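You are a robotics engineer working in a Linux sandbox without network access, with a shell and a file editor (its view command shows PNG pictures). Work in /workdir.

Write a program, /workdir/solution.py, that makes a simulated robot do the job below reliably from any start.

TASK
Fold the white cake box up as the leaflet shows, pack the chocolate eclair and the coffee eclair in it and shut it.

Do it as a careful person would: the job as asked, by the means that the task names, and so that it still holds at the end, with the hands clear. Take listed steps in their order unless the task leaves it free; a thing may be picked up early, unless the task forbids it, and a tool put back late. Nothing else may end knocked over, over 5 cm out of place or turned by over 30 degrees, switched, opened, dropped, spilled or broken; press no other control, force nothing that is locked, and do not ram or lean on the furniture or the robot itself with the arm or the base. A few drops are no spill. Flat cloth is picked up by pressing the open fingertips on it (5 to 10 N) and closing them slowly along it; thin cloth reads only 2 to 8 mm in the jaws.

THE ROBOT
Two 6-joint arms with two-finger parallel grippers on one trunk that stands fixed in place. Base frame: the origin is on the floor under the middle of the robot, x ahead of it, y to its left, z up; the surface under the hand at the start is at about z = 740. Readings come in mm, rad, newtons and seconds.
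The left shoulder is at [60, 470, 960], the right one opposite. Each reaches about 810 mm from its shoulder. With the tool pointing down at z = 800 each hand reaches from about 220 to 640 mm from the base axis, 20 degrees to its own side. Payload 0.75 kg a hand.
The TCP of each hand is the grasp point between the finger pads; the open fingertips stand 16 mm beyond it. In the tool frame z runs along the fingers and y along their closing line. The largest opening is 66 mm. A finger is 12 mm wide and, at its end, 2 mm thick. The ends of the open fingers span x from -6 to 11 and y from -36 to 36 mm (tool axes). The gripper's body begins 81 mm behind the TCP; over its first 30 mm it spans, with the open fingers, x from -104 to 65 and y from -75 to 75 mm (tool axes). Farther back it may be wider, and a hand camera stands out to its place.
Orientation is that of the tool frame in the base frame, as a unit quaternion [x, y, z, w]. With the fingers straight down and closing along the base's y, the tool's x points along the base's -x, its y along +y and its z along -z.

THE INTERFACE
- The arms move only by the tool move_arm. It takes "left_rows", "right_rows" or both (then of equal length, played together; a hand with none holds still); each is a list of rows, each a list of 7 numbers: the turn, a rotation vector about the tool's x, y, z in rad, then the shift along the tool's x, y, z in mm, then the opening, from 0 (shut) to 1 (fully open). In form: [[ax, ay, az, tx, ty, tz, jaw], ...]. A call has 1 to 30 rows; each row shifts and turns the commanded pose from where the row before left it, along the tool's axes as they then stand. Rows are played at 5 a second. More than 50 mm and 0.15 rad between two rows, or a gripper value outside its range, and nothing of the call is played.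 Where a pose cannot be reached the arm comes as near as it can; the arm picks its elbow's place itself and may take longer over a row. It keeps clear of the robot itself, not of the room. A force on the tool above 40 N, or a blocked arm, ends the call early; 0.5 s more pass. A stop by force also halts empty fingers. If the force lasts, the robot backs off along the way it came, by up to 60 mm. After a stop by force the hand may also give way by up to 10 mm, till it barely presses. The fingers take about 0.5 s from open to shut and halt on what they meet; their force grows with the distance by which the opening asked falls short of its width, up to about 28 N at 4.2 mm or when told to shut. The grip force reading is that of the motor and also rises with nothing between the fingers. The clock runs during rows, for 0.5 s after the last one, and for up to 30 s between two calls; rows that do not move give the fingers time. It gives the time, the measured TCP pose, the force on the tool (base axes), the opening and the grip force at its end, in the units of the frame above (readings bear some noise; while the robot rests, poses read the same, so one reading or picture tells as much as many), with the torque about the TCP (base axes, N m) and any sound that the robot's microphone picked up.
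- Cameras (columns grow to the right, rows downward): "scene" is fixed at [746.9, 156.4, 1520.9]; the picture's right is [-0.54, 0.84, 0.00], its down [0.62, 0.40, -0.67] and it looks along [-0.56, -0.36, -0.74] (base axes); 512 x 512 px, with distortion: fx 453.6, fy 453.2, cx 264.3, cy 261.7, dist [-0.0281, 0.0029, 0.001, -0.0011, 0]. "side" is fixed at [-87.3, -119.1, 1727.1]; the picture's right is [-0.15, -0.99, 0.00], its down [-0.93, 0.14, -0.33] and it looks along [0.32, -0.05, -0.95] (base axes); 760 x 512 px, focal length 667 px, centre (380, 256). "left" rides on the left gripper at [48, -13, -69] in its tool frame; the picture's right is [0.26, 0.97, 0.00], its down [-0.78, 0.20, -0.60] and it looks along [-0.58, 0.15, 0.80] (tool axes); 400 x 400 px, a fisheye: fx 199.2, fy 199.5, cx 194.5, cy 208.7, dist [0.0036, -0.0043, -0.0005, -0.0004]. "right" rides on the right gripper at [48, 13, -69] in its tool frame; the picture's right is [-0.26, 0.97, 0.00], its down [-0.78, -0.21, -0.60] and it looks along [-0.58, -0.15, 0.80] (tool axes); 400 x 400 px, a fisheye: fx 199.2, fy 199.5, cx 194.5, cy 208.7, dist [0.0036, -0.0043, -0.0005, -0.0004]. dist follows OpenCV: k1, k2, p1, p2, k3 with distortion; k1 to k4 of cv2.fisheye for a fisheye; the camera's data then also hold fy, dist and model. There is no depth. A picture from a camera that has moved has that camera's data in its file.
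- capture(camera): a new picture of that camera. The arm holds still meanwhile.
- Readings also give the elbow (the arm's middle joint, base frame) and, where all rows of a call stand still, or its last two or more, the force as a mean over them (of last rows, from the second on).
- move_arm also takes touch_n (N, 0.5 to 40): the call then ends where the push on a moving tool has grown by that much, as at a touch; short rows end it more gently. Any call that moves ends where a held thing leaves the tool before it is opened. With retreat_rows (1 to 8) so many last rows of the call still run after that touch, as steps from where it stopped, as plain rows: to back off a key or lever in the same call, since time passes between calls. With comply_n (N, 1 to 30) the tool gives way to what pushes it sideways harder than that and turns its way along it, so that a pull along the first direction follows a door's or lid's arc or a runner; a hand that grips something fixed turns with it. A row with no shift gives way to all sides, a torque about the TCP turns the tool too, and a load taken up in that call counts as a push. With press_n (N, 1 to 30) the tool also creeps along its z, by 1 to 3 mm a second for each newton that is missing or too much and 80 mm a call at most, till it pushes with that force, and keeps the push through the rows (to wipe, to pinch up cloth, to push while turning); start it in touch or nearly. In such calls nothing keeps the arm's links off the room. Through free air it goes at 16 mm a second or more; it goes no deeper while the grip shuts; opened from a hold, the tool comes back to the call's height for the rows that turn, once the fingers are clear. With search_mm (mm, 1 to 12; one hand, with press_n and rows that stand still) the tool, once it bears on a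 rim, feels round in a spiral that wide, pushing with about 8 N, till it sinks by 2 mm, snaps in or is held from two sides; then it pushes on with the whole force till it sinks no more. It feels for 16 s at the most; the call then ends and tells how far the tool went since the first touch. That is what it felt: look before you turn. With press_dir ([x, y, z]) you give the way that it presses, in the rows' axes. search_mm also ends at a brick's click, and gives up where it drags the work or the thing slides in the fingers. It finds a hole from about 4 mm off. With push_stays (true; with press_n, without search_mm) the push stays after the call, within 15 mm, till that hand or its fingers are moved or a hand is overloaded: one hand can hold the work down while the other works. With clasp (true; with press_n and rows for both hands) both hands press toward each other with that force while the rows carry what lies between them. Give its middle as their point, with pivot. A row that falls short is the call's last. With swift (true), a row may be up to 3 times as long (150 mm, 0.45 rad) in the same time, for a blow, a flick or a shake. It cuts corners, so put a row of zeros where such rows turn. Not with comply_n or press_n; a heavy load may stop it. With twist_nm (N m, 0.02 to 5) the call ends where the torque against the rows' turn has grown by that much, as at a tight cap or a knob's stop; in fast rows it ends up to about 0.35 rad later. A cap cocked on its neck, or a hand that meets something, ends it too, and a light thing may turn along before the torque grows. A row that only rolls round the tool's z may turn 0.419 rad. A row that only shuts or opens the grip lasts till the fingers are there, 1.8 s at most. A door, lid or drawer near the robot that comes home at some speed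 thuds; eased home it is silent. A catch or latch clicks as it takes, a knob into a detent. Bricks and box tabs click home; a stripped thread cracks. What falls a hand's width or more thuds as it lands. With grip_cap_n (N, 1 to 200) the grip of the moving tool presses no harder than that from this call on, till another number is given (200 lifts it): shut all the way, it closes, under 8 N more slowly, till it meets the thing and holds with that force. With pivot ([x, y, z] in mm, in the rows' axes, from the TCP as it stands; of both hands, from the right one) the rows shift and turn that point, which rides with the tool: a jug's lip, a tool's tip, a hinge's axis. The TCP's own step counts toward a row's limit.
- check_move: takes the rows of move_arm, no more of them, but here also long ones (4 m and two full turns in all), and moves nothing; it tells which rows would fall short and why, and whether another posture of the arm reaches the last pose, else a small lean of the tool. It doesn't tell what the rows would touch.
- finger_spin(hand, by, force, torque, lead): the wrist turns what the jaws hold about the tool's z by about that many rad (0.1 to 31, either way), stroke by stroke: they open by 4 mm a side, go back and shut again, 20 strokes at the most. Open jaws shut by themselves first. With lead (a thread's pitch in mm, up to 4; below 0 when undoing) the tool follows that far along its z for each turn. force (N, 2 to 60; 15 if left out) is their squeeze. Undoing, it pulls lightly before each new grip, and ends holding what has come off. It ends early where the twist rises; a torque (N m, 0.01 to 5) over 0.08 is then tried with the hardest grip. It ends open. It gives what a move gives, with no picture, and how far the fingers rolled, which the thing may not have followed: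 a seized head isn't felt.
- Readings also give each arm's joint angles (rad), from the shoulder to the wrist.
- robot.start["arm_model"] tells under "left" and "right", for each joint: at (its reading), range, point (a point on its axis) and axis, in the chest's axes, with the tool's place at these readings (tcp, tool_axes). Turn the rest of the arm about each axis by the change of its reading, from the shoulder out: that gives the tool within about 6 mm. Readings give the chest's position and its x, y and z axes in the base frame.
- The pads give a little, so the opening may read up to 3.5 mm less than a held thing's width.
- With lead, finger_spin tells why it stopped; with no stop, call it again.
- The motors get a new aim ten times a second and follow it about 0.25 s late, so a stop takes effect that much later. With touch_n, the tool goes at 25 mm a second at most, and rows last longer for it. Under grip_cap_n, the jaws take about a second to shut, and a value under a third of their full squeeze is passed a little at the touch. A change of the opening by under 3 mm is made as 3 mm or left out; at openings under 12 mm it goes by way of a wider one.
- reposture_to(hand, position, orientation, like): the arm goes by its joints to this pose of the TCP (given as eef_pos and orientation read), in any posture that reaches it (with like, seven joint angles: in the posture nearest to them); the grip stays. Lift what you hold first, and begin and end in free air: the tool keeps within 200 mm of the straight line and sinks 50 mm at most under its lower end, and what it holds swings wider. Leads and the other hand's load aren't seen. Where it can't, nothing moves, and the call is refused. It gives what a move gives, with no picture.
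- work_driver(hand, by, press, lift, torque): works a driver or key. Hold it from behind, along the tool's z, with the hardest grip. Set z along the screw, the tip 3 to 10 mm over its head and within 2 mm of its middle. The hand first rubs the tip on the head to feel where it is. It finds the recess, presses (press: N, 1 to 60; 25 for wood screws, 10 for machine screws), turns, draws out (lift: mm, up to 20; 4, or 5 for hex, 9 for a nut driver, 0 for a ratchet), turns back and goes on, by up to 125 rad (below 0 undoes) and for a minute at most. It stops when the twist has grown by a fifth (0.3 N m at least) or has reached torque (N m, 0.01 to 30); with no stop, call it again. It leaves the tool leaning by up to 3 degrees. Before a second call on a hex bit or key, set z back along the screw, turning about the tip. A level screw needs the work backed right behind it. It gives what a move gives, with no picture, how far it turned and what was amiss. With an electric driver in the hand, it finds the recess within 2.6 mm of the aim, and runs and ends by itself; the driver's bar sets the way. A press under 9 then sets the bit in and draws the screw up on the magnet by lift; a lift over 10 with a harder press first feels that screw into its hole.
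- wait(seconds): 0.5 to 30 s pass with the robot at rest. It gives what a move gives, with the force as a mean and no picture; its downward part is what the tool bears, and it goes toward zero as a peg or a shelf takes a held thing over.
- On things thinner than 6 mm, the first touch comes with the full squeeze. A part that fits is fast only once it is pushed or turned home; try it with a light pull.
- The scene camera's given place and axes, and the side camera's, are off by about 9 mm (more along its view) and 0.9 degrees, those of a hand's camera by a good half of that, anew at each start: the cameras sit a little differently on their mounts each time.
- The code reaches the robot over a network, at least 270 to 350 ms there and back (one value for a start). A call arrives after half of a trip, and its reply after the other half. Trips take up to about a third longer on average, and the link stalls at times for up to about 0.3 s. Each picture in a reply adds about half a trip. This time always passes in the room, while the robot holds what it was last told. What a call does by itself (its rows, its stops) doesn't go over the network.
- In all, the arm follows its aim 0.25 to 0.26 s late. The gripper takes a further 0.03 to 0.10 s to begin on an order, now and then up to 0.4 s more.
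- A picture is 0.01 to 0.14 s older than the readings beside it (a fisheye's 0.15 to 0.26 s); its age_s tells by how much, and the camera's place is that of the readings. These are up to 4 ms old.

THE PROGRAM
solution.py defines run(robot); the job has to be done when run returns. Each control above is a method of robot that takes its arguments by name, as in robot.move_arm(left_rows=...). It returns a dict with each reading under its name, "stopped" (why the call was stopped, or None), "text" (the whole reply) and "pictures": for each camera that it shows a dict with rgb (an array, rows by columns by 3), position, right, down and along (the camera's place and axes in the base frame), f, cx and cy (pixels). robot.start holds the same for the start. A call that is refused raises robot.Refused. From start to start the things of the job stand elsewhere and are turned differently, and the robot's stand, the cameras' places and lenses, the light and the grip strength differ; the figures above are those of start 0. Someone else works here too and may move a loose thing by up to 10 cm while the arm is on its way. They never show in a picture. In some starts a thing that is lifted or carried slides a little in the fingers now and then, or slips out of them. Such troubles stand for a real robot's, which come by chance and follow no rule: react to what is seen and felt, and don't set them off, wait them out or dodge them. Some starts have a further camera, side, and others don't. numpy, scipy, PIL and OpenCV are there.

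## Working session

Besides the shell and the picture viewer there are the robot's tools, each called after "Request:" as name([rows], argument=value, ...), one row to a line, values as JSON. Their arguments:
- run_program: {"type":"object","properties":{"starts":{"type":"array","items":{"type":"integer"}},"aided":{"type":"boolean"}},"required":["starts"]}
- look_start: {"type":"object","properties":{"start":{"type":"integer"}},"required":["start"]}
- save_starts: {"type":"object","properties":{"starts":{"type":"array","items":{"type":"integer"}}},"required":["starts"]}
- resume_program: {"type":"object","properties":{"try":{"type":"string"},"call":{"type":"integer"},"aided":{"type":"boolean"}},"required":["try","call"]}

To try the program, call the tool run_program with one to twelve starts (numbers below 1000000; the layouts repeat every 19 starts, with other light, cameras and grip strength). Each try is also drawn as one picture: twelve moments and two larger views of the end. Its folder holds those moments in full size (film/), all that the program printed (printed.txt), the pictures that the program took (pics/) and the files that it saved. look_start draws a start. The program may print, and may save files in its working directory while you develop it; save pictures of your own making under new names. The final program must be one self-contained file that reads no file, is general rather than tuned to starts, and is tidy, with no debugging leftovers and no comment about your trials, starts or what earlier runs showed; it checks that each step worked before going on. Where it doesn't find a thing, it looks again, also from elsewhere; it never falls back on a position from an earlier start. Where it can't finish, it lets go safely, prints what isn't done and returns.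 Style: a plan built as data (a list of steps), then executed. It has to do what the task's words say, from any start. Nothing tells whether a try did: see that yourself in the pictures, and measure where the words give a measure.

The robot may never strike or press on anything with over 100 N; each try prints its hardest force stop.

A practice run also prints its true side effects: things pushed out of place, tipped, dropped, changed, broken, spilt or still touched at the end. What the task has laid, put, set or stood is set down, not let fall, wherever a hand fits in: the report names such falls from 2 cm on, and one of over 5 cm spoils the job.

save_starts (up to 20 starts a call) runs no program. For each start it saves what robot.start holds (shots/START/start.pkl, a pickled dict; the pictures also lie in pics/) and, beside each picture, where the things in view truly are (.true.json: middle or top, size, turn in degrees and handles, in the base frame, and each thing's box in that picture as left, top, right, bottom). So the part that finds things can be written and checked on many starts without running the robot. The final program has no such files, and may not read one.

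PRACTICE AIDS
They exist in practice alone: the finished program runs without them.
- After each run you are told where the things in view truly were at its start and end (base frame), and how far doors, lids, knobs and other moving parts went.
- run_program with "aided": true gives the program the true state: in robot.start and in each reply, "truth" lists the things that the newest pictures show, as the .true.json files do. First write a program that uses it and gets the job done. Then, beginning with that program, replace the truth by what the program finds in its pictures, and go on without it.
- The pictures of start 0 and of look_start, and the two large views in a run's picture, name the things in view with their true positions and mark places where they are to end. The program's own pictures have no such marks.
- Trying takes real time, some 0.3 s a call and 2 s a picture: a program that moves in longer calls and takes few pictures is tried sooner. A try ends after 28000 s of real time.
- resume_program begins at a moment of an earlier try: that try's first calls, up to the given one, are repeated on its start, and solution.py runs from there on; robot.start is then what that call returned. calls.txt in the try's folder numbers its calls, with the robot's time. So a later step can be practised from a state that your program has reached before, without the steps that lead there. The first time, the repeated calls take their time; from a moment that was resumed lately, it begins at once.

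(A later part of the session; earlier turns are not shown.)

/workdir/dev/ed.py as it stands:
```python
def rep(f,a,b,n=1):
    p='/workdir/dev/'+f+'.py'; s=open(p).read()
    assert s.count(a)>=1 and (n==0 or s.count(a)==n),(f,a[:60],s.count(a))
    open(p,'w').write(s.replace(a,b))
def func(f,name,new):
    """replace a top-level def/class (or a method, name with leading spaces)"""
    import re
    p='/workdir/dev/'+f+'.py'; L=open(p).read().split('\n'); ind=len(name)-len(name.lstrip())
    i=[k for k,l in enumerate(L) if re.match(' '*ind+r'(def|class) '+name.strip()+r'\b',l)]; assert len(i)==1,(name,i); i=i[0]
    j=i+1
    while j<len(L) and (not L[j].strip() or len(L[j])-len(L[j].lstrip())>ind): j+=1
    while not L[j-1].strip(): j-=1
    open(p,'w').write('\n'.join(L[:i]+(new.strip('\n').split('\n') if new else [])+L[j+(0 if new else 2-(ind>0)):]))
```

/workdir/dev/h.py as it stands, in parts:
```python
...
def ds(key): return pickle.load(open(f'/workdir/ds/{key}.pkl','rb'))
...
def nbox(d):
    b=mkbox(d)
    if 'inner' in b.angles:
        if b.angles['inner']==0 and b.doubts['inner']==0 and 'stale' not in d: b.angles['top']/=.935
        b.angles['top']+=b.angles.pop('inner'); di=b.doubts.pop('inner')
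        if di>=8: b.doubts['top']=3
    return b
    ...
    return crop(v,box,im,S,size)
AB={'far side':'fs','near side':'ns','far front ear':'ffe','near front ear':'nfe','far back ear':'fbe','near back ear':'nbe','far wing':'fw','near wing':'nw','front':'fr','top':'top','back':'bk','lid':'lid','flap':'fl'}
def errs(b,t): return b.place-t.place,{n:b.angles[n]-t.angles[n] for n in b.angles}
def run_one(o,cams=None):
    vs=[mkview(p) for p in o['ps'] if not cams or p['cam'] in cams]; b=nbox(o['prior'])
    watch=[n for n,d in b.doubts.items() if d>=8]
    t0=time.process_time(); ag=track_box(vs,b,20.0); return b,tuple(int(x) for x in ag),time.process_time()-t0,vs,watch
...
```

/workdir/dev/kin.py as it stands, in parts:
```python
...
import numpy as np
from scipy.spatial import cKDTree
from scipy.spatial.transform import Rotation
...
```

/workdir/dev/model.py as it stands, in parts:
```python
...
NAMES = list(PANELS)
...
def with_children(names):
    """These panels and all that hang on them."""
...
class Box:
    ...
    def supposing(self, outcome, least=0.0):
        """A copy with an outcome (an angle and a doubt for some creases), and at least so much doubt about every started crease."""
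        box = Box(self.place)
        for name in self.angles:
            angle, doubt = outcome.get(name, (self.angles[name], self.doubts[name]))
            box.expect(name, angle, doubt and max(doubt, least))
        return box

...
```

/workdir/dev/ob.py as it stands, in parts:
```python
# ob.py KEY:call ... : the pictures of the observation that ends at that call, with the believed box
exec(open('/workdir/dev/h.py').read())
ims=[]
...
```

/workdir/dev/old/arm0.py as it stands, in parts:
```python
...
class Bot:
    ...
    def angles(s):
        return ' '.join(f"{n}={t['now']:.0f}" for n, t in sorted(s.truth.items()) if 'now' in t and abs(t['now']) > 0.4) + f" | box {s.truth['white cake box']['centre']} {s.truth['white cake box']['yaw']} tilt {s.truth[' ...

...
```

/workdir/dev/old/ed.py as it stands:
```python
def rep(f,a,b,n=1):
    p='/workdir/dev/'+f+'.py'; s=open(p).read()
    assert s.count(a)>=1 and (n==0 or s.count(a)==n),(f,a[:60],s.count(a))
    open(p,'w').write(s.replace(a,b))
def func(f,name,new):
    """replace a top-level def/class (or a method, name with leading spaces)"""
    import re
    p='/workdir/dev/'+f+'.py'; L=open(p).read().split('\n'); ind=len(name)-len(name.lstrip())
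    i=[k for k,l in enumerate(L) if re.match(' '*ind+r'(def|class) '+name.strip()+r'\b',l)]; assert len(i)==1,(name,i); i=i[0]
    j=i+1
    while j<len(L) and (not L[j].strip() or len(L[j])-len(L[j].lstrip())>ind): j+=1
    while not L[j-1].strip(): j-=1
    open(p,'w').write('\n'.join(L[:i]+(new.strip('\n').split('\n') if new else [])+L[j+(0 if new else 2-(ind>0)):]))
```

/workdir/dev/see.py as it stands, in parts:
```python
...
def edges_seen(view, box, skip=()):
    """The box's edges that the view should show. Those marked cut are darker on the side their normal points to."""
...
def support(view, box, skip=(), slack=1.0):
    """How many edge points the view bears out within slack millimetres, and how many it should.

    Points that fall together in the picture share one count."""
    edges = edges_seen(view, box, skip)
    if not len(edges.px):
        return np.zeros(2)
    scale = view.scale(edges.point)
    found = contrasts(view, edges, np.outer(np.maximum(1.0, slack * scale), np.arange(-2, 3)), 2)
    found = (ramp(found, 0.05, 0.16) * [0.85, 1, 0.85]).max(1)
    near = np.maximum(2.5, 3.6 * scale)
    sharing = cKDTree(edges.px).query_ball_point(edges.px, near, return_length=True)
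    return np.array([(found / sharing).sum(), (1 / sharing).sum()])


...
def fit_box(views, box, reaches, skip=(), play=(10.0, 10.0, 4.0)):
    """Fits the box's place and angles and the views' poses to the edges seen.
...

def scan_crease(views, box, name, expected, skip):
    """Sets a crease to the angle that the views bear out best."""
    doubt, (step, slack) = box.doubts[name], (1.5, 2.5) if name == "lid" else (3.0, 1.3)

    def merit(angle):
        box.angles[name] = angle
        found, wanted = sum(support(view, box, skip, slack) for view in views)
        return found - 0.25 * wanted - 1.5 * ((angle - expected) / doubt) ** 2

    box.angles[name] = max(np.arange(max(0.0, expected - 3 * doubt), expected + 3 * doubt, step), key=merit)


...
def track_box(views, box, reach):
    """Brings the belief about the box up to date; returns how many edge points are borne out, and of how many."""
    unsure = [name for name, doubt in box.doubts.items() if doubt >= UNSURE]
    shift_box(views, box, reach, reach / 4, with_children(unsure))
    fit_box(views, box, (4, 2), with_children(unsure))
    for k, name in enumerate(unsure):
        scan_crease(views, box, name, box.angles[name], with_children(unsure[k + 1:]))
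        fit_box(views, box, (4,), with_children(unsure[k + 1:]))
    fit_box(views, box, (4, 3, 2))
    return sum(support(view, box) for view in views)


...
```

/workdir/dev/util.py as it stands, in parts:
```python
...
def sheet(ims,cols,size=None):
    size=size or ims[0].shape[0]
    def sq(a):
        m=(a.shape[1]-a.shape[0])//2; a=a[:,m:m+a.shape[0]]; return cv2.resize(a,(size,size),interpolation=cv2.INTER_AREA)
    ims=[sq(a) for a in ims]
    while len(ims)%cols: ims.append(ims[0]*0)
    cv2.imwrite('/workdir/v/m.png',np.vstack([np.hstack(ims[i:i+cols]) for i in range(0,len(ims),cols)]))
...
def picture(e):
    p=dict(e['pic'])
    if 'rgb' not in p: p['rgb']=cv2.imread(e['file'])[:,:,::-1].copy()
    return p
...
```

View /workdir/v/m.png

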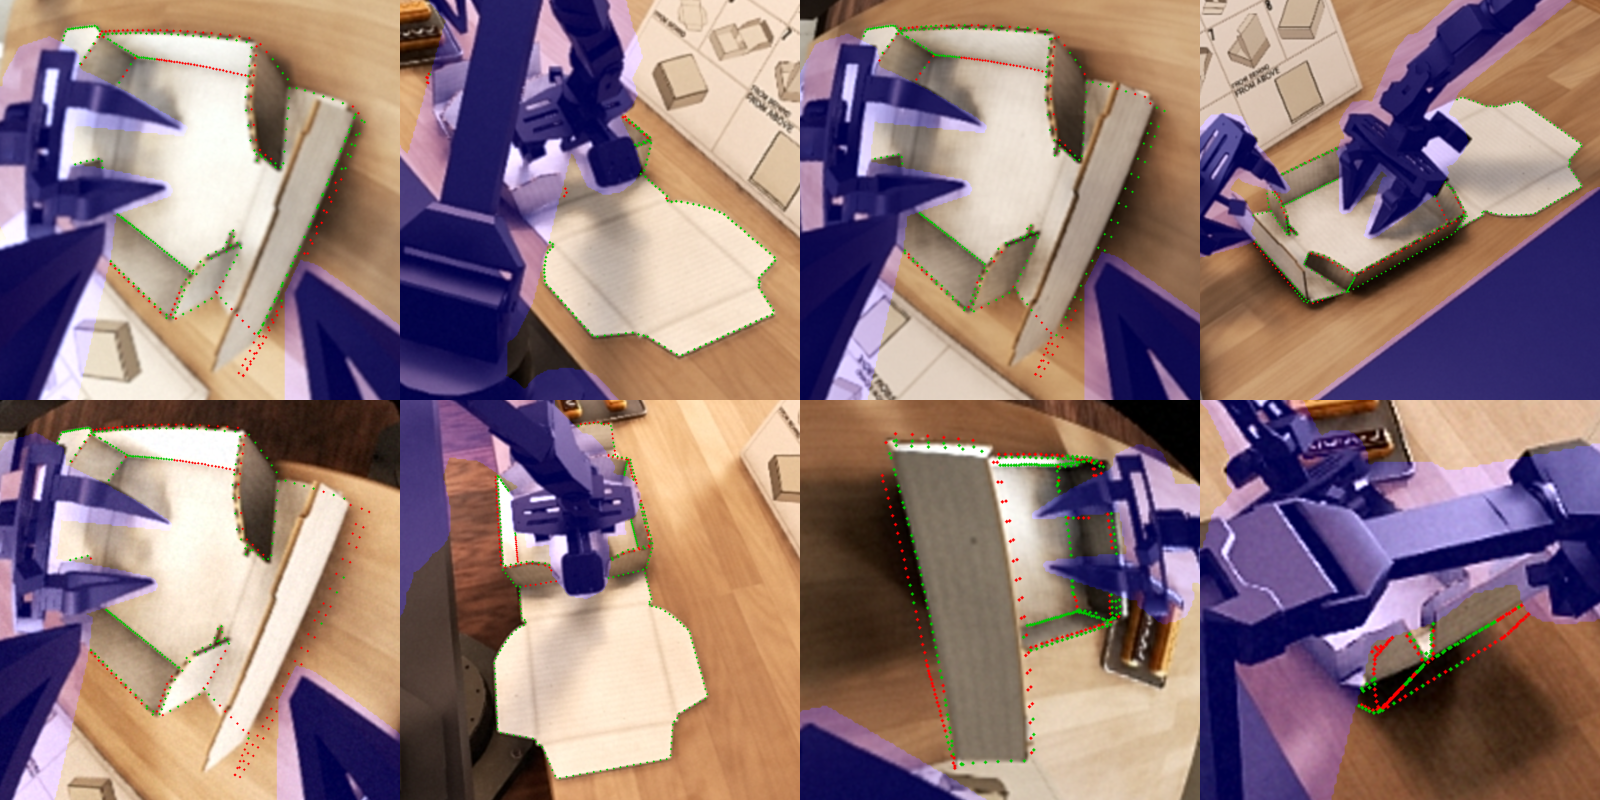

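```bash
cd /workdir/dev; head -20 kin.py; cp see.py /tmp/see_77.py; cat > /tmp/e.py <<'E'
exec(open('/workdir/dev/ed.py').read())
rep('see','''    near = np.maximum(2.5, 3.6 * scale)
    sharing = cKDTree(edges.px).query_ball_point(edges.px, near, return_length=True)
''','''    sharing = np.exp(-0.5 * np.minimum(cdist(edges.px, edges.px) / np.maximum(1.8, 2.8 * scale), 6).astype("f4") ** 2).sum(0)
''')
func('see','scan_crease','''
def scan_creases(views, box, names, skip):
    """Sets one crease, or two that follow one another, to the angles that the views bear out best."""
    expected, doubts = (np.array([values[name] for name in names]) for values in (box.angles, box.doubts))
    coarse = len(names) > 1 or names == ["lid"]
    steps = [(1.5 if name == "lid" else 3.0) * (1.4 if len(names) > 1 else 1.0) for name in names]

    def merit(angles):
        box.angles.update(zip(names, angles))
        found, wanted = sum(support(view, box, skip, 2.5 if coarse else 1.3) for view in views)
        return found - 0.25 * wanted - 1.5 * (((angles - expected) / doubts) ** 2).sum()

    ranges = [np.arange(max(0.0, e - 3 * d), e + 3 * d, step) for e, d, step in zip(expected, doubts, steps)]
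    near = [angles for angles in np.array(list(product(*ranges))) if np.linalg.norm((angles - expected) / doubts) < 3.1]
    box.angles.update(zip(names, max(near, key=merit)))
''')
rep('see','''    for k, name in enumerate(unsure):
        scan_crease(views, box, name, box.angles[name], with_children(unsure[k + 1:]))
        fit_box(views, box, (4,), with_children(unsure[k + 1:]))
''','''    while unsure:
        names = unsure[:2] if unsure[:2] in (["front", "top"], ["back", "lid"]) else unsure[:1]
        unsure = unsure[len(names):]
        scan_creases(views, box, names, with_children(unsure))
        fit_box(views, box, (4,), with_children(unsure))
''')
rep('kin','from scipy.spatial import cKDTree','from scipy.spatial.distance import cdist')
E
python /tmp/e.py; sed -i '1a from scipy.spatial import cKDTree' util.py; K=$(for s in 120 121 123 124 125 126 127 128 129 130 131; do echo -n 77.$s,; done | sed 's/,$//'); echo $K > /tmp/K; time python ev.py b watched keys=$K
```

```text
import re
from collections import namedtuple
from copy import copy, deepcopy
from itertools import product

import cv2
import numpy as np
from scipy.spatial import cKDTree
from scipy.spatial.transform import Rotation

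# ---------------------------------------------------------------- geometry and kinematics

TABLE = 740.0
HAND_LENGTH = 199.7
SHOULDER = {"left": np.array([60.0, 470.0, 960.0]), "right": np.array([60.0, -470.0, 960.0])}
MIRROR = {"left": np.array([-1, 1, 1, -1, 1, -1.0]), "right": np.ones(6)}
Q_LOW = np.array([-3.054, -1.815, 0.035, -3.054, -1.833, -3.054])
Q_HIGH = np.array([3.054, 1.222, 3.107, 3.054, 2.199, 3.054])
X, Y, Z = np.eye(3)

place [ 1.4  2.7  5.8 19. ] cpu 0.65 agree [54. 65. 70. 79.]
fs n54 m-0.1 p90=1.4 >6:0 | ns n61 m-0.0 p90=1.7 >6:1 | ffe n11 m0.6 p90=0.8 >6:0 | nfe n11 m0.7 p90=1.0 >6:0 | fbe n11 m-0.5 p90=1.0 >6:0 | nbe n11 m-0.4 p90=0.8 >6:0 | fw n68 m-0.7 p90=1.9 >6:0 | nw n73 m-0.7 p90=2.5 >6:2 | fr n20 m-1.3 p90=3.5 >6:1 | top n84 m-0.7 p90=4.9 >6:1 | bk n32 m0.4 p90=1.4 >6:0 | lid n32 m-0.4 p90=2.8 >6:0 | fl n39 m-0.3 p90=2.1 >6:0 | 
77.120 21 fold_ear e5 (240, 277) ; 77.123 58 raise_wal e4 (240, 360) ; 77.127 25 recover e6 (223, 280) ; 77.127 27 recover e6 (220, 276) ; 77.127 29 recover e6 (220, 274) ; 77.127 31 recover e6 (220, 279) top:6/-0 ; 77.127 33 recover e6 (221, 277) ; 77.127 35 recover e6 (220, 278) ; 77.127 37 recover e5 (220, 274) ; 77.129 39 recover e2 (196, 228) fr:39/51 ; 77.131 9 raise_wal e1 (206, 283) ns:72/83 ; 77.131 51 raise_wal e1 (236, 292) nw:57/66 ; 77.131 52 raise_wal e1 (242, 290) nw:58/66 ; 77.131 75 raise_bac e19 (75, 139) ; 
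real	2m45.216s
user	5m24.066s
sys	0m0.717s
```

```bash
cd /workdir/dev; cat > /tmp/a.py <<'E'
exec(open('/workdir/dev/h.py').read())
ims=[]
for i,name in ((51,'near wing'),(9,'near side'),(75,'lid')):
    o=ds('77.131')[i]; b,ag,dt,vs,w=run_one(o); t=nbox(o['true']); print(o['fn'],b.place-t.place,b.angles[name],t.angles[name],o['prior']['angles'][name])
    v=vs[0]; S=4; im=cv2.resize(v.picture['rgb'][:,:,::-1].copy(),None,fx=S,fy=S,interpolation=cv2.INTER_CUBIC)
    c=b.supposing({name:(t.angles[name],1)}) if i!=75 else t
    for bb,col in ((b,(0,0,255)),(c,(255,0,0))):
        e=edges_seen(v,bb); k=(e.panel==NAMES.index(name))|(i==75)
        for q in e.px[k]: cv2.circle(im,tuple(((q+.5)*S-.5).round().astype(int)),2,col,-1)
    lo,hi=(e.px[k].min(0)+e.px[k].max(0))/2*S,(e.px[k].max(0)-e.px[k].min(0)).max()*S/2+30
    ims.append(cv2.warpAffine(im,np.array([[1,0,hi-lo[0]],[0,1,hi-lo[1]]])*520/(2*hi),(520,520),flags=cv2.INTER_AREA))
sheet(ims,3)
E
python /tmp/a.py
```

```text
raise_wall [-0.1 -1.6 -0. ] 57.32686894812339 65.6 67.8
raise_wall [ 0.1 -1.5 -0.2] 71.82263161534708 82.8 85.8
raise_back [  2.7 -19.4  -0. ] 17.04540401424057 11.7 9.0
```

```bash
cd /workdir/dev && wc -l kin.py cam.py model.py rig.py see.py calib.py job.py ops.py plan.py && cat ops.py
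```

```text
  118 kin.py
   39 cam.py
  148 model.py
  266 rig.py
  366 see.py
   81 calib.py
  322 job.py
  524 ops.py
  118 plan.py
 1982 total


# ---------------------------------------------------------------- standing a wall up with one hand


class Wall:
    """A wall that the right hand folds up alone, one finger on the floor inside it and one outside.

    Its frame lies on the crease, with x outward. bend is how far the hand tilts with the wall in its jaws."""

    def __init__(self, name, u, v, heading, height, yaw, bend):
        self.name, self.height, self.yaw, self.bend = name, height, yaw, bend
        self.frame = pose(turn_z(heading), [u, v, 0])

    def astride(self, tilt, gap, inset, z=BOARD, jaws=None):
        """The inner finger stands inset before the crease, and the outer one gap from it, tilt degrees up."""
        T = self.frame @ by_finger(down(self.yaw, (tilt, 0)), (-inset, 0, z), np.sign(self.yaw), gap)
        return T, gap if jaws is None else jaws

    def gripped(self, tilt, radius, gap=0):
        """The wall is in the jaws, radius from the crease, and leans inward by tilt."""
        return self.frame @ pose(rot(-Y * np.radians(tilt)), Z * BOARD / 2) @ pose(down(self.yaw), Z * radius), gap

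    def squeezed(self, angle, squeeze=2.0):
        """The inner finger stands well inside, and the outer one bends the wall over to the angle."""
        c, s = np.cos(np.radians(angle)), np.sin(np.radians(angle))
        x, z = 46 + 31 * c + 1.5 * s, 31 * s - 1.5 * c - 1.5
        return self.astride(np.degrees(np.arctan2(z, x)), np.hypot(x, z), 46, jaws=np.hypot(x, z) - squeeze)

    def lookout(self):
        return self.astride(0, 60, 20)[0]

    def poses(self):
        goals = [self.astride(-3, min(SPAN, self.height + 17), 11), self.astride(20, 50, 4), self.astride(42, 45, 3),
                 self.gripped(0, 12), self.gripped(self.bend, 18)]
        return [("right", T) for T, _ in goals]


def land(bench, wall, tilt, gap, inset, push, z=BOARD):
    bench.move("right", wall.astride(tilt, gap, inset, 60), rest=0)
    bench.move("right", wall.astride(tilt, gap, inset, z + 9), step=14)
    bench.settle("right")
    bench.move("right", wall.astride(tilt, gap, inset, z), step=3, rest=0)
    bench.bear("right", -push * Z, rest=3)


def let_wall_go(bench, wall, tilt, gap, inset):
    here = bench.where("right")
    bench.bear("right", 0 * Z)
    bench.move("right", here, here, wall.astride(tilt, gap, inset, 5), wall.astride(0, gap, inset, 25), rest=0)


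def lift_edge(bench, wall, angle, attempt):
    """Slides the outer finger up to the flat wall's edge, squeezes, pulls and tilts, which starts the crease."""
    wide = min(SPAN, wall.height + 17)
    inset, jaws = wide - wall.height, wall.height + 4
    tilt = (-2.1, -2.9, -1.3)[attempt % 3] + 0.6 * min(angle, 3)
    top = 37 if wall.name == "top" else 29
    bench.box.expect(wall.name, 14, 10)
    land(bench, wall, -6, wide, inset - 7, 4, 0.105 * wide)
    bench.move("right", wall.astride(-6, wide, inset + 3, 0.105 * wide), step=2)
    bench.move("right", wall.astride(tilt, wide, inset + 3), turn=0.03, rest=0)
    bench.bear("right", -21 * Z - 4 * wall.frame[:3, 0], rest=3)
    bench.bear("right", -21 * Z - 9 * wall.frame[:3, 0])
    bench.move("right", wall.astride(tilt, wide - 3, inset + 1, jaws=jaws), rest=4, grip_cap_n=13)
    bench.move("right", wall.astride(19, wide - 5, inset, jaws=jaws), turn=0.05, rest=2)
    bench.move("right", wall.astride(top, wide - 6, inset + 2, jaws=jaws), turn=0.03, rest=18)
    let_wall_go(bench, wall, top, wide, inset + 2)


def lift_further(bench, wall, angle):
    """With the inner finger in the crease, swings the wall higher by its edge."""
    gap = 4 + wall.height * np.cos(np.radians(angle)) + (1.5 - 0.087 * wall.height) * np.sin(np.radians(angle))
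    wide = min(SPAN, gap + 12)
    bench.box.expect(wall.name, angle + 12, 12)
    land(bench, wall, 0, wide, 4, 14)
    bench.move("right", wall.astride(0, gap, 4, jaws=gap - 9), rest=5, grip_cap_n=12)
    gap = bench.arms["right"].width - 2.5
    bench.move("right", wall.astride(42, gap, 3, jaws=gap - 9), turn=0.05, rest=28)
    let_wall_go(bench, wall, 42, wide, 3)


def bend_in_jaws(bench, wall, angle):
    """Shuts the jaws on the half-raised wall and holds it beyond upright, since card springs back."""
    gap = wall.height * np.cos(np.radians(min(angle, 80))) + 14
    bench.box.expect(wall.name, 0.6 * (88 + wall.bend), 14)
    bench.move("right", wall.astride(0, gap, 3, 60), rest=0)
    bench.move("right", wall.astride(0, gap, 3, 9), step=14)
    bench.move("right", wall.astride(0, 3, 3, 11, jaws=0), step=1.5, rest=3, grip_cap_n=28)
    radius = max(18.0, bench.arms["right"].tip()[2, 3] - TABLE)
    bench.bear("right", -3 * Z)
    bench.trace("right", [wall.gripped(tilt, radius) for tilt in (*np.arange(0, wall.bend, 3.5), wall.bend)], rest=2)
    bench.wait(9)
    bench.bear("right", 0 * Z)
    bench.move("right", *[wall.gripped(tilt, radius) for tilt in np.linspace(wall.bend, 0, 9)])
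    bench.move("right", wall.gripped(0, radius, 30), wall.gripped(0, 70, 30), rest=0)


def bend_flat(bench, wall):
    """Lays the wall nearly flat on the panel it hangs on, so that it springs back to upright."""
    bench.box.expect(wall.name, 88, 12)
    if wall.name == "near wing":
        bench.box.expect("far wing", 92, 8)
    bench.move("right", wall.astride(15, SPAN, 36, 60), rest=0)
    bench.move("right", wall.astride(15, SPAN, 36, 12), step=14)
    bench.settle("right")
    bench.move("right", wall.astride(15, SPAN, 46, 10), wall.astride(15, SPAN, 46), step=4, rest=0)
    bench.bear("right", -22 * Z, rest=3)
    bench.move("right", wall.astride(20, 62, 46), rest=0, grip_cap_n=28)
    bench.trace("right", [wall.squeezed(angle) for angle in range(80, 169, 4)], rest=3)
    bench.wait(8)
    bench.move("right", *[wall.squeezed(angle, 0) for angle in range(168, 100, -12)], rest=0)
    here = bench.where("right")
    bench.bear("right", 0 * Z)
    bench.move("right", here, here, wall.astride(25, SPAN, 46, 8), wall.astride(15, SPAN, 46, 70), rest=0)


def raise_wall(bench, attempt, wall):
    """One stage of standing a wall up, chosen by how far up it is."""
    bench.park("left")
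    bench.inspect("right", wall.lookout(), SPAN)
    angle = max(0.0, bench.box.angles[wall.name])
    if angle < 13:
        lift_edge(bench, wall, angle, attempt)
    elif angle < 39:
        lift_further(bench, wall, angle)
    elif angle > 58 and "wing" in wall.name:
        bend_flat(bench, wall)
    else:
        bend_in_jaws(bench, wall, angle)
    bench.inspect("right", wall.lookout(), SPAN)


# ---------------------------------------------------------------- the ears


class Ear:
    """An ear of a standing side wall, swung inward between the half-open fingers of one hand."""

    def __init__(self, name, hand, lean, gap):
        self.name, self.hand, self.lean, self.gap = name, hand, lean, gap
        self.corner = np.array([1 if "far" in name else -1, 1 if "front" in name else -1, 0])

    def axes(self, angle):
        """The ear's direction from its crease, and the way it is pushed."""
        c, s = np.cos(np.radians(angle)), np.sin(np.radians(angle))
        return self.corner * [-s, c, 0], self.corner * [-c, -s, 0]

    def forked(self, angle, z=17.0, play=0.0, splay=1.8):
        along, push = self.axes(angle)
        R = down(self.corner[0] * self.corner[1] * (angle - 90), self.lean)
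        point = self.corner * [81.5 + splay, 83.3, 0] + Z * z + 44 * along - (BOARD / 2 + play) * push
        return by_finger(R, point, -np.sign(R[:, 1] @ push), self.gap), self.gap

    def prodded(self, angle, z=32.0, play=0.0):
        along, push = self.axes(angle)
        return pose(down(0, (0, 18)), self.corner * [82.5, 83.3, 0] + Z * z + 40 * along - (9 + play) * push), 0

    def poses(self):
        return [(self.hand, self.forked(angle)[0]) for angle in (0, 45, 90, 132)]


def fold_ear(bench, attempt, ear):
    hand, loose = ear.hand, ear.gap / 2
    bench.inspect(hand, ear.forked(0)[0], ear.gap)
    first = float(np.clip(bench.box.angles[ear.name], 0, 80))
    bench.box.expect(ear.name, 74, 25)
    splay = 47 * np.cos(np.radians(bench.box.angles[ear.name.split()[0] + " side"]))
    bench.move(hand, ear.forked(first, 87, loose - BOARD / 2, splay), rest=0)
    bench.move(hand, ear.forked(first, 58, loose - BOARD / 2, splay), step=14)
    bench.settle(hand)
    bench.move(hand, ear.forked(first, 40, loose - BOARD / 2, splay), ear.forked(first, 17, loose / 2), step=8)
    bench.trace(hand, [ear.forked(angle) for angle in np.arange(first, 136, 3)])
    bench.wait(8)
    bench.trace(hand, [ear.forked(angle, 17, loose * min(1, (135 - angle) / 30)) for angle in range(135, 80, -6)])
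    bench.move(hand, ear.forked(81, 75, loose), step=14, rest=0)
    bench.inspect(hand, ear.forked(90)[0])


def overfold_ears(bench, attempt, ears):
    """Bends the back ears far in, so that they stand square and leave the back wall room."""
    bench.inspect("right", ears[0].prodded(70)[0], 0)
    for ear in ears:
        bench.box.expect(ear.name, 90, 6)
        bench.move("right", ear.prodded(66, 100, 5), rest=0)
        bench.move("right", ear.prodded(66, 32, 5), step=14)
        bench.trace("right", [ear.prodded(angle) for angle in range(70, 156, 5)], rest=25)
        bench.trace("right", [ear.prodded(angle) for angle in range(150, 69, -10)])
        bench.move("right", ear.prodded(70, 100), rest=0)
    bench.inspect("right", ears[-1].prodded(70)[0])


# ---------------------------------------------------------------- the front wall


def on_inner(front, inner, gap, off=0.0):
    """The inner wall is between the left hand's jaws."""
    frame = panel_poses({"front": front, "top": inner})["inner"]
    return frame @ pose(rot(-X * np.pi / 2) @ down(0, (15, 0)), [-8, 164 + off, BOARD / 2]), gap


def lift_front(bench, attempt):
    """Lifts the front wall by the inner wall till it stays off the table, so that a finger fits under it."""
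    bench.inspect("left", on_inner(0, 64, 0, 20)[0], 34)
    front, inner = max(0.0, bench.box.angles["front"]), bench.box.angles["top"]
    bench.box.expect("front", 22, 12)
    bench.box.expect("top", inner, 8)
    bench.box.expect("near side", bench.box.angles["near side"] - 3, 8)
    bench.move("left", on_inner(front, inner, 34, 55), rest=0)
    bench.move("left", on_inner(front, inner, 34), step=12)
    bench.settle("left")
    bench.move("left", on_inner(front, inner, 0), rest=3, grip_cap_n=28)
    arc = [on_inner(front + (45 - front) * t, inner + (56 - inner) * t, 0) for t in np.linspace(0, 1, 21)]
    bench.follow("left", [bench.world(goal) for goal in arc])
    bench.wait(7)
    bench.move("left", on_inner(35, 59, 0), on_inner(26, inner, 0), step=3, rest=0)
    bench.move("left", on_inner(26, inner, 34), on_inner(26, inner, 34, 55), rest=0)
    bench.inspect("left", scoop(170, 0)[0], SPAN)


def scoop(v, z, tilt=45, gap=SPAN, lean=0):
    """The left hand, aslant, with its lower finger at a point before the front wall and the other over it."""
    return by_finger(down(0, (lean, -tilt)), (-12, v, z), 1, gap), gap


def on_front(angle):
    c, s = np.cos(np.radians(angle)), np.sin(np.radians(angle))
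    return scoop(86.6 + 38 * c + 1.5 * s, max(4.5, 1.5 + 38 * s - 1.5 * c), np.interp(angle, (50, 82), (45, 62)))


ROLL = [(93.4, 39, 65, 43, 0), (97.6, 37, 44, 38, 0), (94.2, 35.7, 29, 39, 2), (90.2, 31, 19, 38, 6),
        (88.5, 24, 16, 35, 10), (88, 19, 14, 29, 14), (88, 17, 10, 18, 18), (88, 17, 6, 11, 22)]
LATCHED = {"top": (178, 3), **dict.fromkeys(("front", "far side", "near side", "far front ear", "near front ear"), (89, 3))}
SPRUNG = {"top": (98, 14), "front": (52, 10), **dict.fromkeys(("far side", "near side", "far front ear", "near front ear"), (82, 6))}
PINCH = pose(down(0, (27, 0)), [-22, 82.5, 15])


def on_roll(u, v, z, lean=(-18, 20)):
    return pose(down(-90, lean), [u, v, z]), 0


def press_roll(bench, u, v, lean, force):
    bench.move("right", on_roll(u, v, 68, lean), step=12, grip_cap_n=200)
    bench.settle("right")
    bench.move("right", on_roll(u, v, 54, lean), step=2.5, rest=0)
    bench.bear("right", -force * Z, rest=16)
    bench.bear("right", 0 * Z, rest=3)
    bench.move("right", on_roll(u, v, 75, lean), step=12, rest=0)


def roll_front(bench, attempt):
    """Swings the front wall up, rolls the inner wall over the ears and presses its tabs into their slots."""
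    bench.inspect("left", scoop(170, 0)[0], SPAN)
    front, clicks = bench.box.angles["front"], bench.clicks
    first = max(5.0, front - 14)
    v, z = 99 + 49 * np.cos(np.radians(front)), max(4.5, 38 * np.sin(np.radians(first)))
    bench.box.expect("front", 35, 12)
    bench.box.expect("top", 68, 8)
    bench.move("left", scoop(v + 45, z + 45), rest=0, grip_cap_n=200)
    bench.move("left", scoop(v + 6, z + 6), step=12)
    bench.settle("left")
    bench.move("left", scoop(v, z), on_front(first), step=3)
    bench.follow("left", [bench.world(on_front(angle)) for angle in np.arange(first, 83, 3)], patience=1)
    for key in ROLL:
        bench.follow("left", bench.arms["left"].course([bench.world(scoop(*key))], 2, 0.025), patience=1)
    bench.move("left", (PINCH, 8), step=2, turn=0.03, rest=4)
    bench.box = bench.box.supposing({**LATCHED, "top": (166, 6)})
    bench.bear("right", 0 * Z, rest=2)
    bench.holder = None
    bench.move("right", shifted(bench.where("right"), [0, -20, 70]), rest=0)
    bench.bear("left", -8 * Z, rest=2)
    for v in (80, 78, 82, 76, 80):
        bench.move("right", on_roll(60, 50, 110), rest=3)
        bench.observe("right")
        press_roll(bench, 60, v, (-18, 20), 31)
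        if bench.clicks > clicks:
            break
    bench.move("right", on_roll(30, -40, HOVER), rest=0)
    bench.bear("left", 0 * Z, rest=2)
    bench.move("left", (shifted(bench.where("left"), 6 * Y), SPAN), rest=6)
    bench.park("left")
    bench.inspect("right", on_roll(0, 80, 0, (0, -4))[0], 0)
    if bench.box.angles["front"] > 80:
        press_roll(bench, 0, 80, (0, -4), 27)
        bench.inspect("right", on_roll(0, 80, 0, (0, -4))[0])


# ---------------------------------------------------------------- the back wall and the lid


def lid_point(back, lid, length, off):
    """A point so far along the lid from its crease, and so far off its outer face."""
    return apply(panel_poses({"back": back, "lid": lid})["lid"], [0, -135.5 - length, -off])


def behind_lid(back, lid, length, tilt, off, gap=0):
    """The right hand's upper fingertip at a point of the lid's outer face."""
    return by_finger(down(0, (0, tilt)), lid_point(back, lid, length, off), 1, gap), gap


def lid_course(keys, gap, step):
    course = []
    for a, b in zip(np.array(keys, float), np.array(keys[1:], float)):
        distance, angle = apart(behind_lid(*a, gap)[0], behind_lid(*b, gap)[0])
        count = int(max(distance / step, angle / 0.05, 1))
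        course += [behind_lid(*(a + (b - a) * k / count), gap) for k in range(1, count + 1)]
    return course


def on_flap(lift, flap, gap, off=0.0):
    """The lid's flap is between the jaws, with the lid lifted by so many degrees."""
    frame = panel_poses({"back": 0.45 * lift, "lid": 0.55 * lift, "flap": flap})["flap"]
    return frame @ pose(rot(X * np.pi / 2) @ down(), [0, -313.1 - off, BOARD / 2]), gap


def from_behind(v, z, tilt=50, gap=0):
    return pose(down(0, (0, tilt)), [0, v, z]), gap


def lift_lid(bench, attempt):
    """Lifts the lid by its flap till it stays off the table, so that a finger fits under it."""
    flap = bench.box.angles["flap"]
    bench.inspect("right", on_flap(0, 80, 0)[0], 30)
    first = max(0.0, bench.box.angles["back"] + bench.box.angles["lid"])
    bench.box.expect("back", 11, 8)
    bench.box.expect("lid", 6, 8)
    bench.move("right", on_flap(first, flap, 30, 60), rest=0)
    bench.move("right", on_flap(first, flap, 30), step=14)
    bench.settle("right")
    bench.move("right", on_flap(first, flap, 0), rest=3, grip_cap_n=20)
    bench.trace("right", [on_flap(lift, flap, 0) for lift in np.arange(first, 49, 2.5)], rest=30)
    bench.trace("right", [on_flap(lift, flap, 0) for lift in range(45, 20, -3)])
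    bench.move("right", on_flap(20, flap, 30), on_flap(20, flap, 30, 60), rest=0)
    bench.inspect("right", from_behind(-340, 0, 20)[0])


BACK_UP = [(3, 7, 128, 50, 2), (25, 25, 115, 62, 2), (45, 28, 70, 62, 2), (70, 28, 40, 60, 2), (92, 32, 30, 55, 1)]


def raise_back(bench, attempt):
    """Pushes the back wall upright from under the lid."""
    bench.inspect("right", from_behind(-340, 0, 20)[0], 0)
    bench.box.expect("back", 42, 12)
    bench.box.expect("lid", 9, 8)
    bench.move("right", from_behind(-330, 12), rest=0, grip_cap_n=200)
    bench.move("right", from_behind(-262, 12), step=10, rest=0)
    bench.trace("right", lid_course(BACK_UP, 0, 3.5), rest=2)
    bench.wait(8)
    bench.trace("right", lid_course([BACK_UP[-1], (45, 15, 40, 58, 6)], 0, 6), rest=0)
    bench.move("right", from_behind(-300, 80), rest=0)
    bench.inspect("right", from_behind(-300, 0, 20)[0])


def on_corner(lid):
    """The right hand spans the back edge: one finger behind the upright back wall, one on the lid."""
    low, high = np.array([0, -88.3, 42]), lid_point(90, lid, 48, 0)
    _, v, z = high - low
    return pose(down(0, (0, np.degrees(np.arctan2(z, v)))), (low + high) / 2), np.hypot(v, z)


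def shoehorn(v, z):
    """The left hand's fingers as a ramp for the flap, their inner corner at a point."""
    return pose(down(90, (0, -17)), [0, v + 4.6, z - 1.4]), 56


SHUT = {"back": (88, 2), "lid": (86, 8), "flap": (88, 4), "far wing": (90, 2), "near wing": (90, 2)}
AJAR = {"back": (58, 10), "lid": (30, 14), "flap": (60, 8)}
BACKSTOP = pose(down(90, (0, -35)), [0, 90, 43])


def shut_lid(bench, attempt):
    """Swings the lid over against the left hand's backing, tucks the flap in and presses the lid home."""
    bench.park("left")
    bench.inspect("right", from_behind(-300, 0, 20)[0], 64)
    bench.inspect("left", shifted(BACKSTOP, 25 * Y), 56)
    bench.move("left", (shifted(BACKSTOP, [0, 25, 40]), 56), shifted(BACKSTOP, 10 * Y), step=12)
    bench.settle("left")
    bench.move("left", BACKSTOP, step=3)
    back, lid, flap = (bench.box.angles[name] for name in ("back", "lid", "flap"))
    length = next((l for l in range(50, 120, 5) if lid_point(back, lid, l, 18)[2] > 61), 120)
    keys = [(back, lid, length, 60, 18), (back + 3, lid, length, 60, 2), (max(70, back + 6), lid + 8, 40, 55, 2),
            (91, lid + 14, 36, 46, 1), (91, 56, 44, 38, 1), (91, 66, 50, 31, 1)]
    start, gap = behind_lid(*keys[0], 64)
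    bench.move("right", (shifted(start, [0, -300 - start[1, 3], 25]), gap), rest=0)
    bench.move("right", start, step=14)
    bench.trace("right", lid_course(keys, 64, 2.5), rest=2)
    bench.move("right", on_corner(67), step=2, turn=0.02, rest=3, grip_cap_n=200)
    bench.move("left", shifted(BACKSTOP, [0, 30, 10]), shoehorn(112, 80), step=12)
    bench.settle("left")
    bench.bear("left", -6 * Y)
    bench.move("left", shoehorn(95, 77), shoehorn(82, 68), shoehorn(69, 62), step=3, rest=2)

    def together(lids, vs, zs):
        bench.play({"left": [bench.world(shoehorn(v, z)) for v, z in zip(vs, zs)],
                    "right": [bench.world(on_corner(angle)) for angle in lids]}, rest=2)

    together(np.linspace(67, 70, 4), [69] * 4, np.linspace(62, 55, 4))
    bench.bear("right", -10 * Z + 3 * Y)
    lids = np.linspace(70, 84, 18)
    together(lids, np.maximum(69, 69 + 1.2 * (lids - 77)), [55] * len(lids))
    bench.bear("left", 0 * Z)
    bench.move("left", shoehorn(100, 66), step=4)
    bench.bear("right", 0 * Z, rest=2)
    bench.move("right", shifted(bench.where("right"), [0, -10, 40]), step=5, rest=0)
    bench.move("right", shifted(bench.where("right"), [0, -120, 40]), rest=0)
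    bench.move("left", shoehorn(170, 100), rest=0)
    for hand in HANDS:
        bench.park(hand)
    bench.wait(5)
    bench.inspect("left", pose(down(-90, (0, -20)), [0, 150, 0]))
    bench.park("left")


# ---------------------------------------------------------------- the eclairs

SLOTS = [np.array([u, -8.0, BOARD]) for u in (31, -31)]
OVER_BOX = pose(down(-90, (0, -12)), [0, 30, 0])


def from_walls(points):
    """How far the nearest of the points (box frame) stays from the box's walls."""
    u, v, z = points.T
    return np.maximum(z - 54, np.abs(np.maximum(np.abs(u) - 82, np.abs(v) - 83)) - 5).min()


def packed_places(bench):
    return [place_of(bench.world(T)) for T in bench.packed]


def count_packed(bench):
    """Looks into the box and notes the eclairs that lie on its floor, clear of where the wings and the flap go."""
    bench.inspect("left", OVER_BOX, SPAN)
    view, bench.packed = bench.view("left"), []
    for _ in range(2):
        place, likeness = find_eclair(view, bench.box.place, (63, 49), packed_places(bench))
        T = inv(on_table(bench.box.place)) @ on_table(place)
        if likeness > 0.42 and np.all(np.abs(apply(T, list(product((-14, 14), (-50, 50), [0]))) + 4 * Y) < 77):
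            bench.packed.append(T)


def find_loose_eclair(bench):
    """Looks for an eclair outside the box: over the tray first, then farther round and toward the box."""
    tray, found = bench.tray[:2], []
    for centre in (tray, (tray + bench.box.place[:2]) / 2, tray + [0, 110], tray + [100, 0], tray - [100, 0],
                   bench.box.place[:2]):
        bench.travel("left", pose(down(-60), [max(centre[0] + 10, 260), centre[1] - 25, TABLE + 150]), SPAN, HOVER, rest=3)
        found.append(find_eclair(bench.view("left"), centre, (126, 126), packed_places(bench)))
        if found[-1][1] > 0.58:
            break
    place, likeness = max(found, key=lambda find: find[1])
    if likeness < 0.36:
        raise Blocked("no loose eclair is in sight")
    return place


def choose_grasp(bench, place):
    """The hand's pose in the eclair's frame, and the eclair's pose in the box, that suit the arm best."""
    B = on_table(bench.box.place)
    slots = [max(SLOTS, key=lambda slot: abs(slot[0] - bench.packed[0][0, 3]))] if bench.packed else SLOTS

    def cost(choice):
        grasp, slot = choice
        poses = (on_table(place) @ grasp, B @ slot @ grasp)
        return 4 * grasp[0, 2] ** 2 + grasp[1, 2] ** 2 + sum(
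            bench.strain("left", T) + lack(from_walls(apply(inv(B) @ T, HAND_POINTS)), 8)
            + lack(bench.from_leaflet(apply(T, HAND_POINTS)), 20) for T in poses)

    grasps = [pose(down(yaw, lean), Z * (5 + 0.3 * abs(lean[0])))
              for yaw in (90, -90) for lean in product(range(-18, 19, 6), range(-30, 31, 6))]
    return min(product(grasps, [pose(turn_z(yaw), slot) for slot in slots for yaw in (0, 180)]), key=cost)


def take_eclair(bench, place, grasp):
    """Comes down on an eclair, looking at it on the way, and takes it gently by its sides; returns the hand's pose."""
    bench.travel("left", at_height(on_table(place) @ grasp, TABLE + 90), 56, HOVER, rest=3)
    for reach, height in ((35, 38), (9, 0)):
        seen, likeness = find_eclair(bench.view("left"), place, (reach, reach), packed_places(bench))
        turn = (seen[2] - place[2] + 90) % 180 - 90
        if likeness < 0.36 or abs(turn) > 15:
            raise Blocked("the eclair is no longer where it was seen")
        place = np.array([*seen[:2], place[2] + turn])
        on_tray = np.all(np.abs(apply(inv(on_table(bench.tray)), [*place[:2], TABLE])[:2]) < TRAY_HALF + 10)
        pick = shifted(on_table(place) @ grasp, Z * (4 if on_tray else 1))
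        bench.go("left", shifted(pick, height * Z), step=8, rest=2)
        bench.settle("left")
    bench.go("left", (pick, 0), rest=8, grip_cap_n=4)
    return pick


def check_hold(bench):
    if not 18 < bench.arms["left"].width < 40:
        raise Blocked("the jaws hold no eclair")


def set_down(bench, goal):
    """Carries the held eclair just over the box's walls, lowers it till the hand is at the goal and lets it go."""
    arm = bench.arms["left"]
    check_hold(bench)
    bench.rise("left", 80, step=10, rest=0)
    bench.play({"left": arm.swing(at_height(goal, TABLE + 80), 0)}, rest=3)
    check_hold(bench)
    bench.go("left", shifted(goal, 24 * Z), step=10)
    bench.settle("left")
    check_hold(bench)
    bench.go("left", shifted(goal, Z), step=4, rest=2)
    bench.go("left", (arm.aim, 46), rest=4)
    bench.rise("left", 80, step=10, rest=0)


def pack_eclair(bench, attempt, count):
    """Moves one eclair into the box; if the way there is blocked, puts it back."""
    bench.park("right")
    count_packed(bench)
    if len(bench.packed) >= count:
        return
    place = find_loose_eclair(bench)
    grasp, slot = choose_grasp(bench, place)
    pick = take_eclair(bench, place, grasp)
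    try:
        set_down(bench, bench.world(slot @ grasp))
    except Blocked:
        set_down(bench, pick)
        raise
    count_packed(bench)
```

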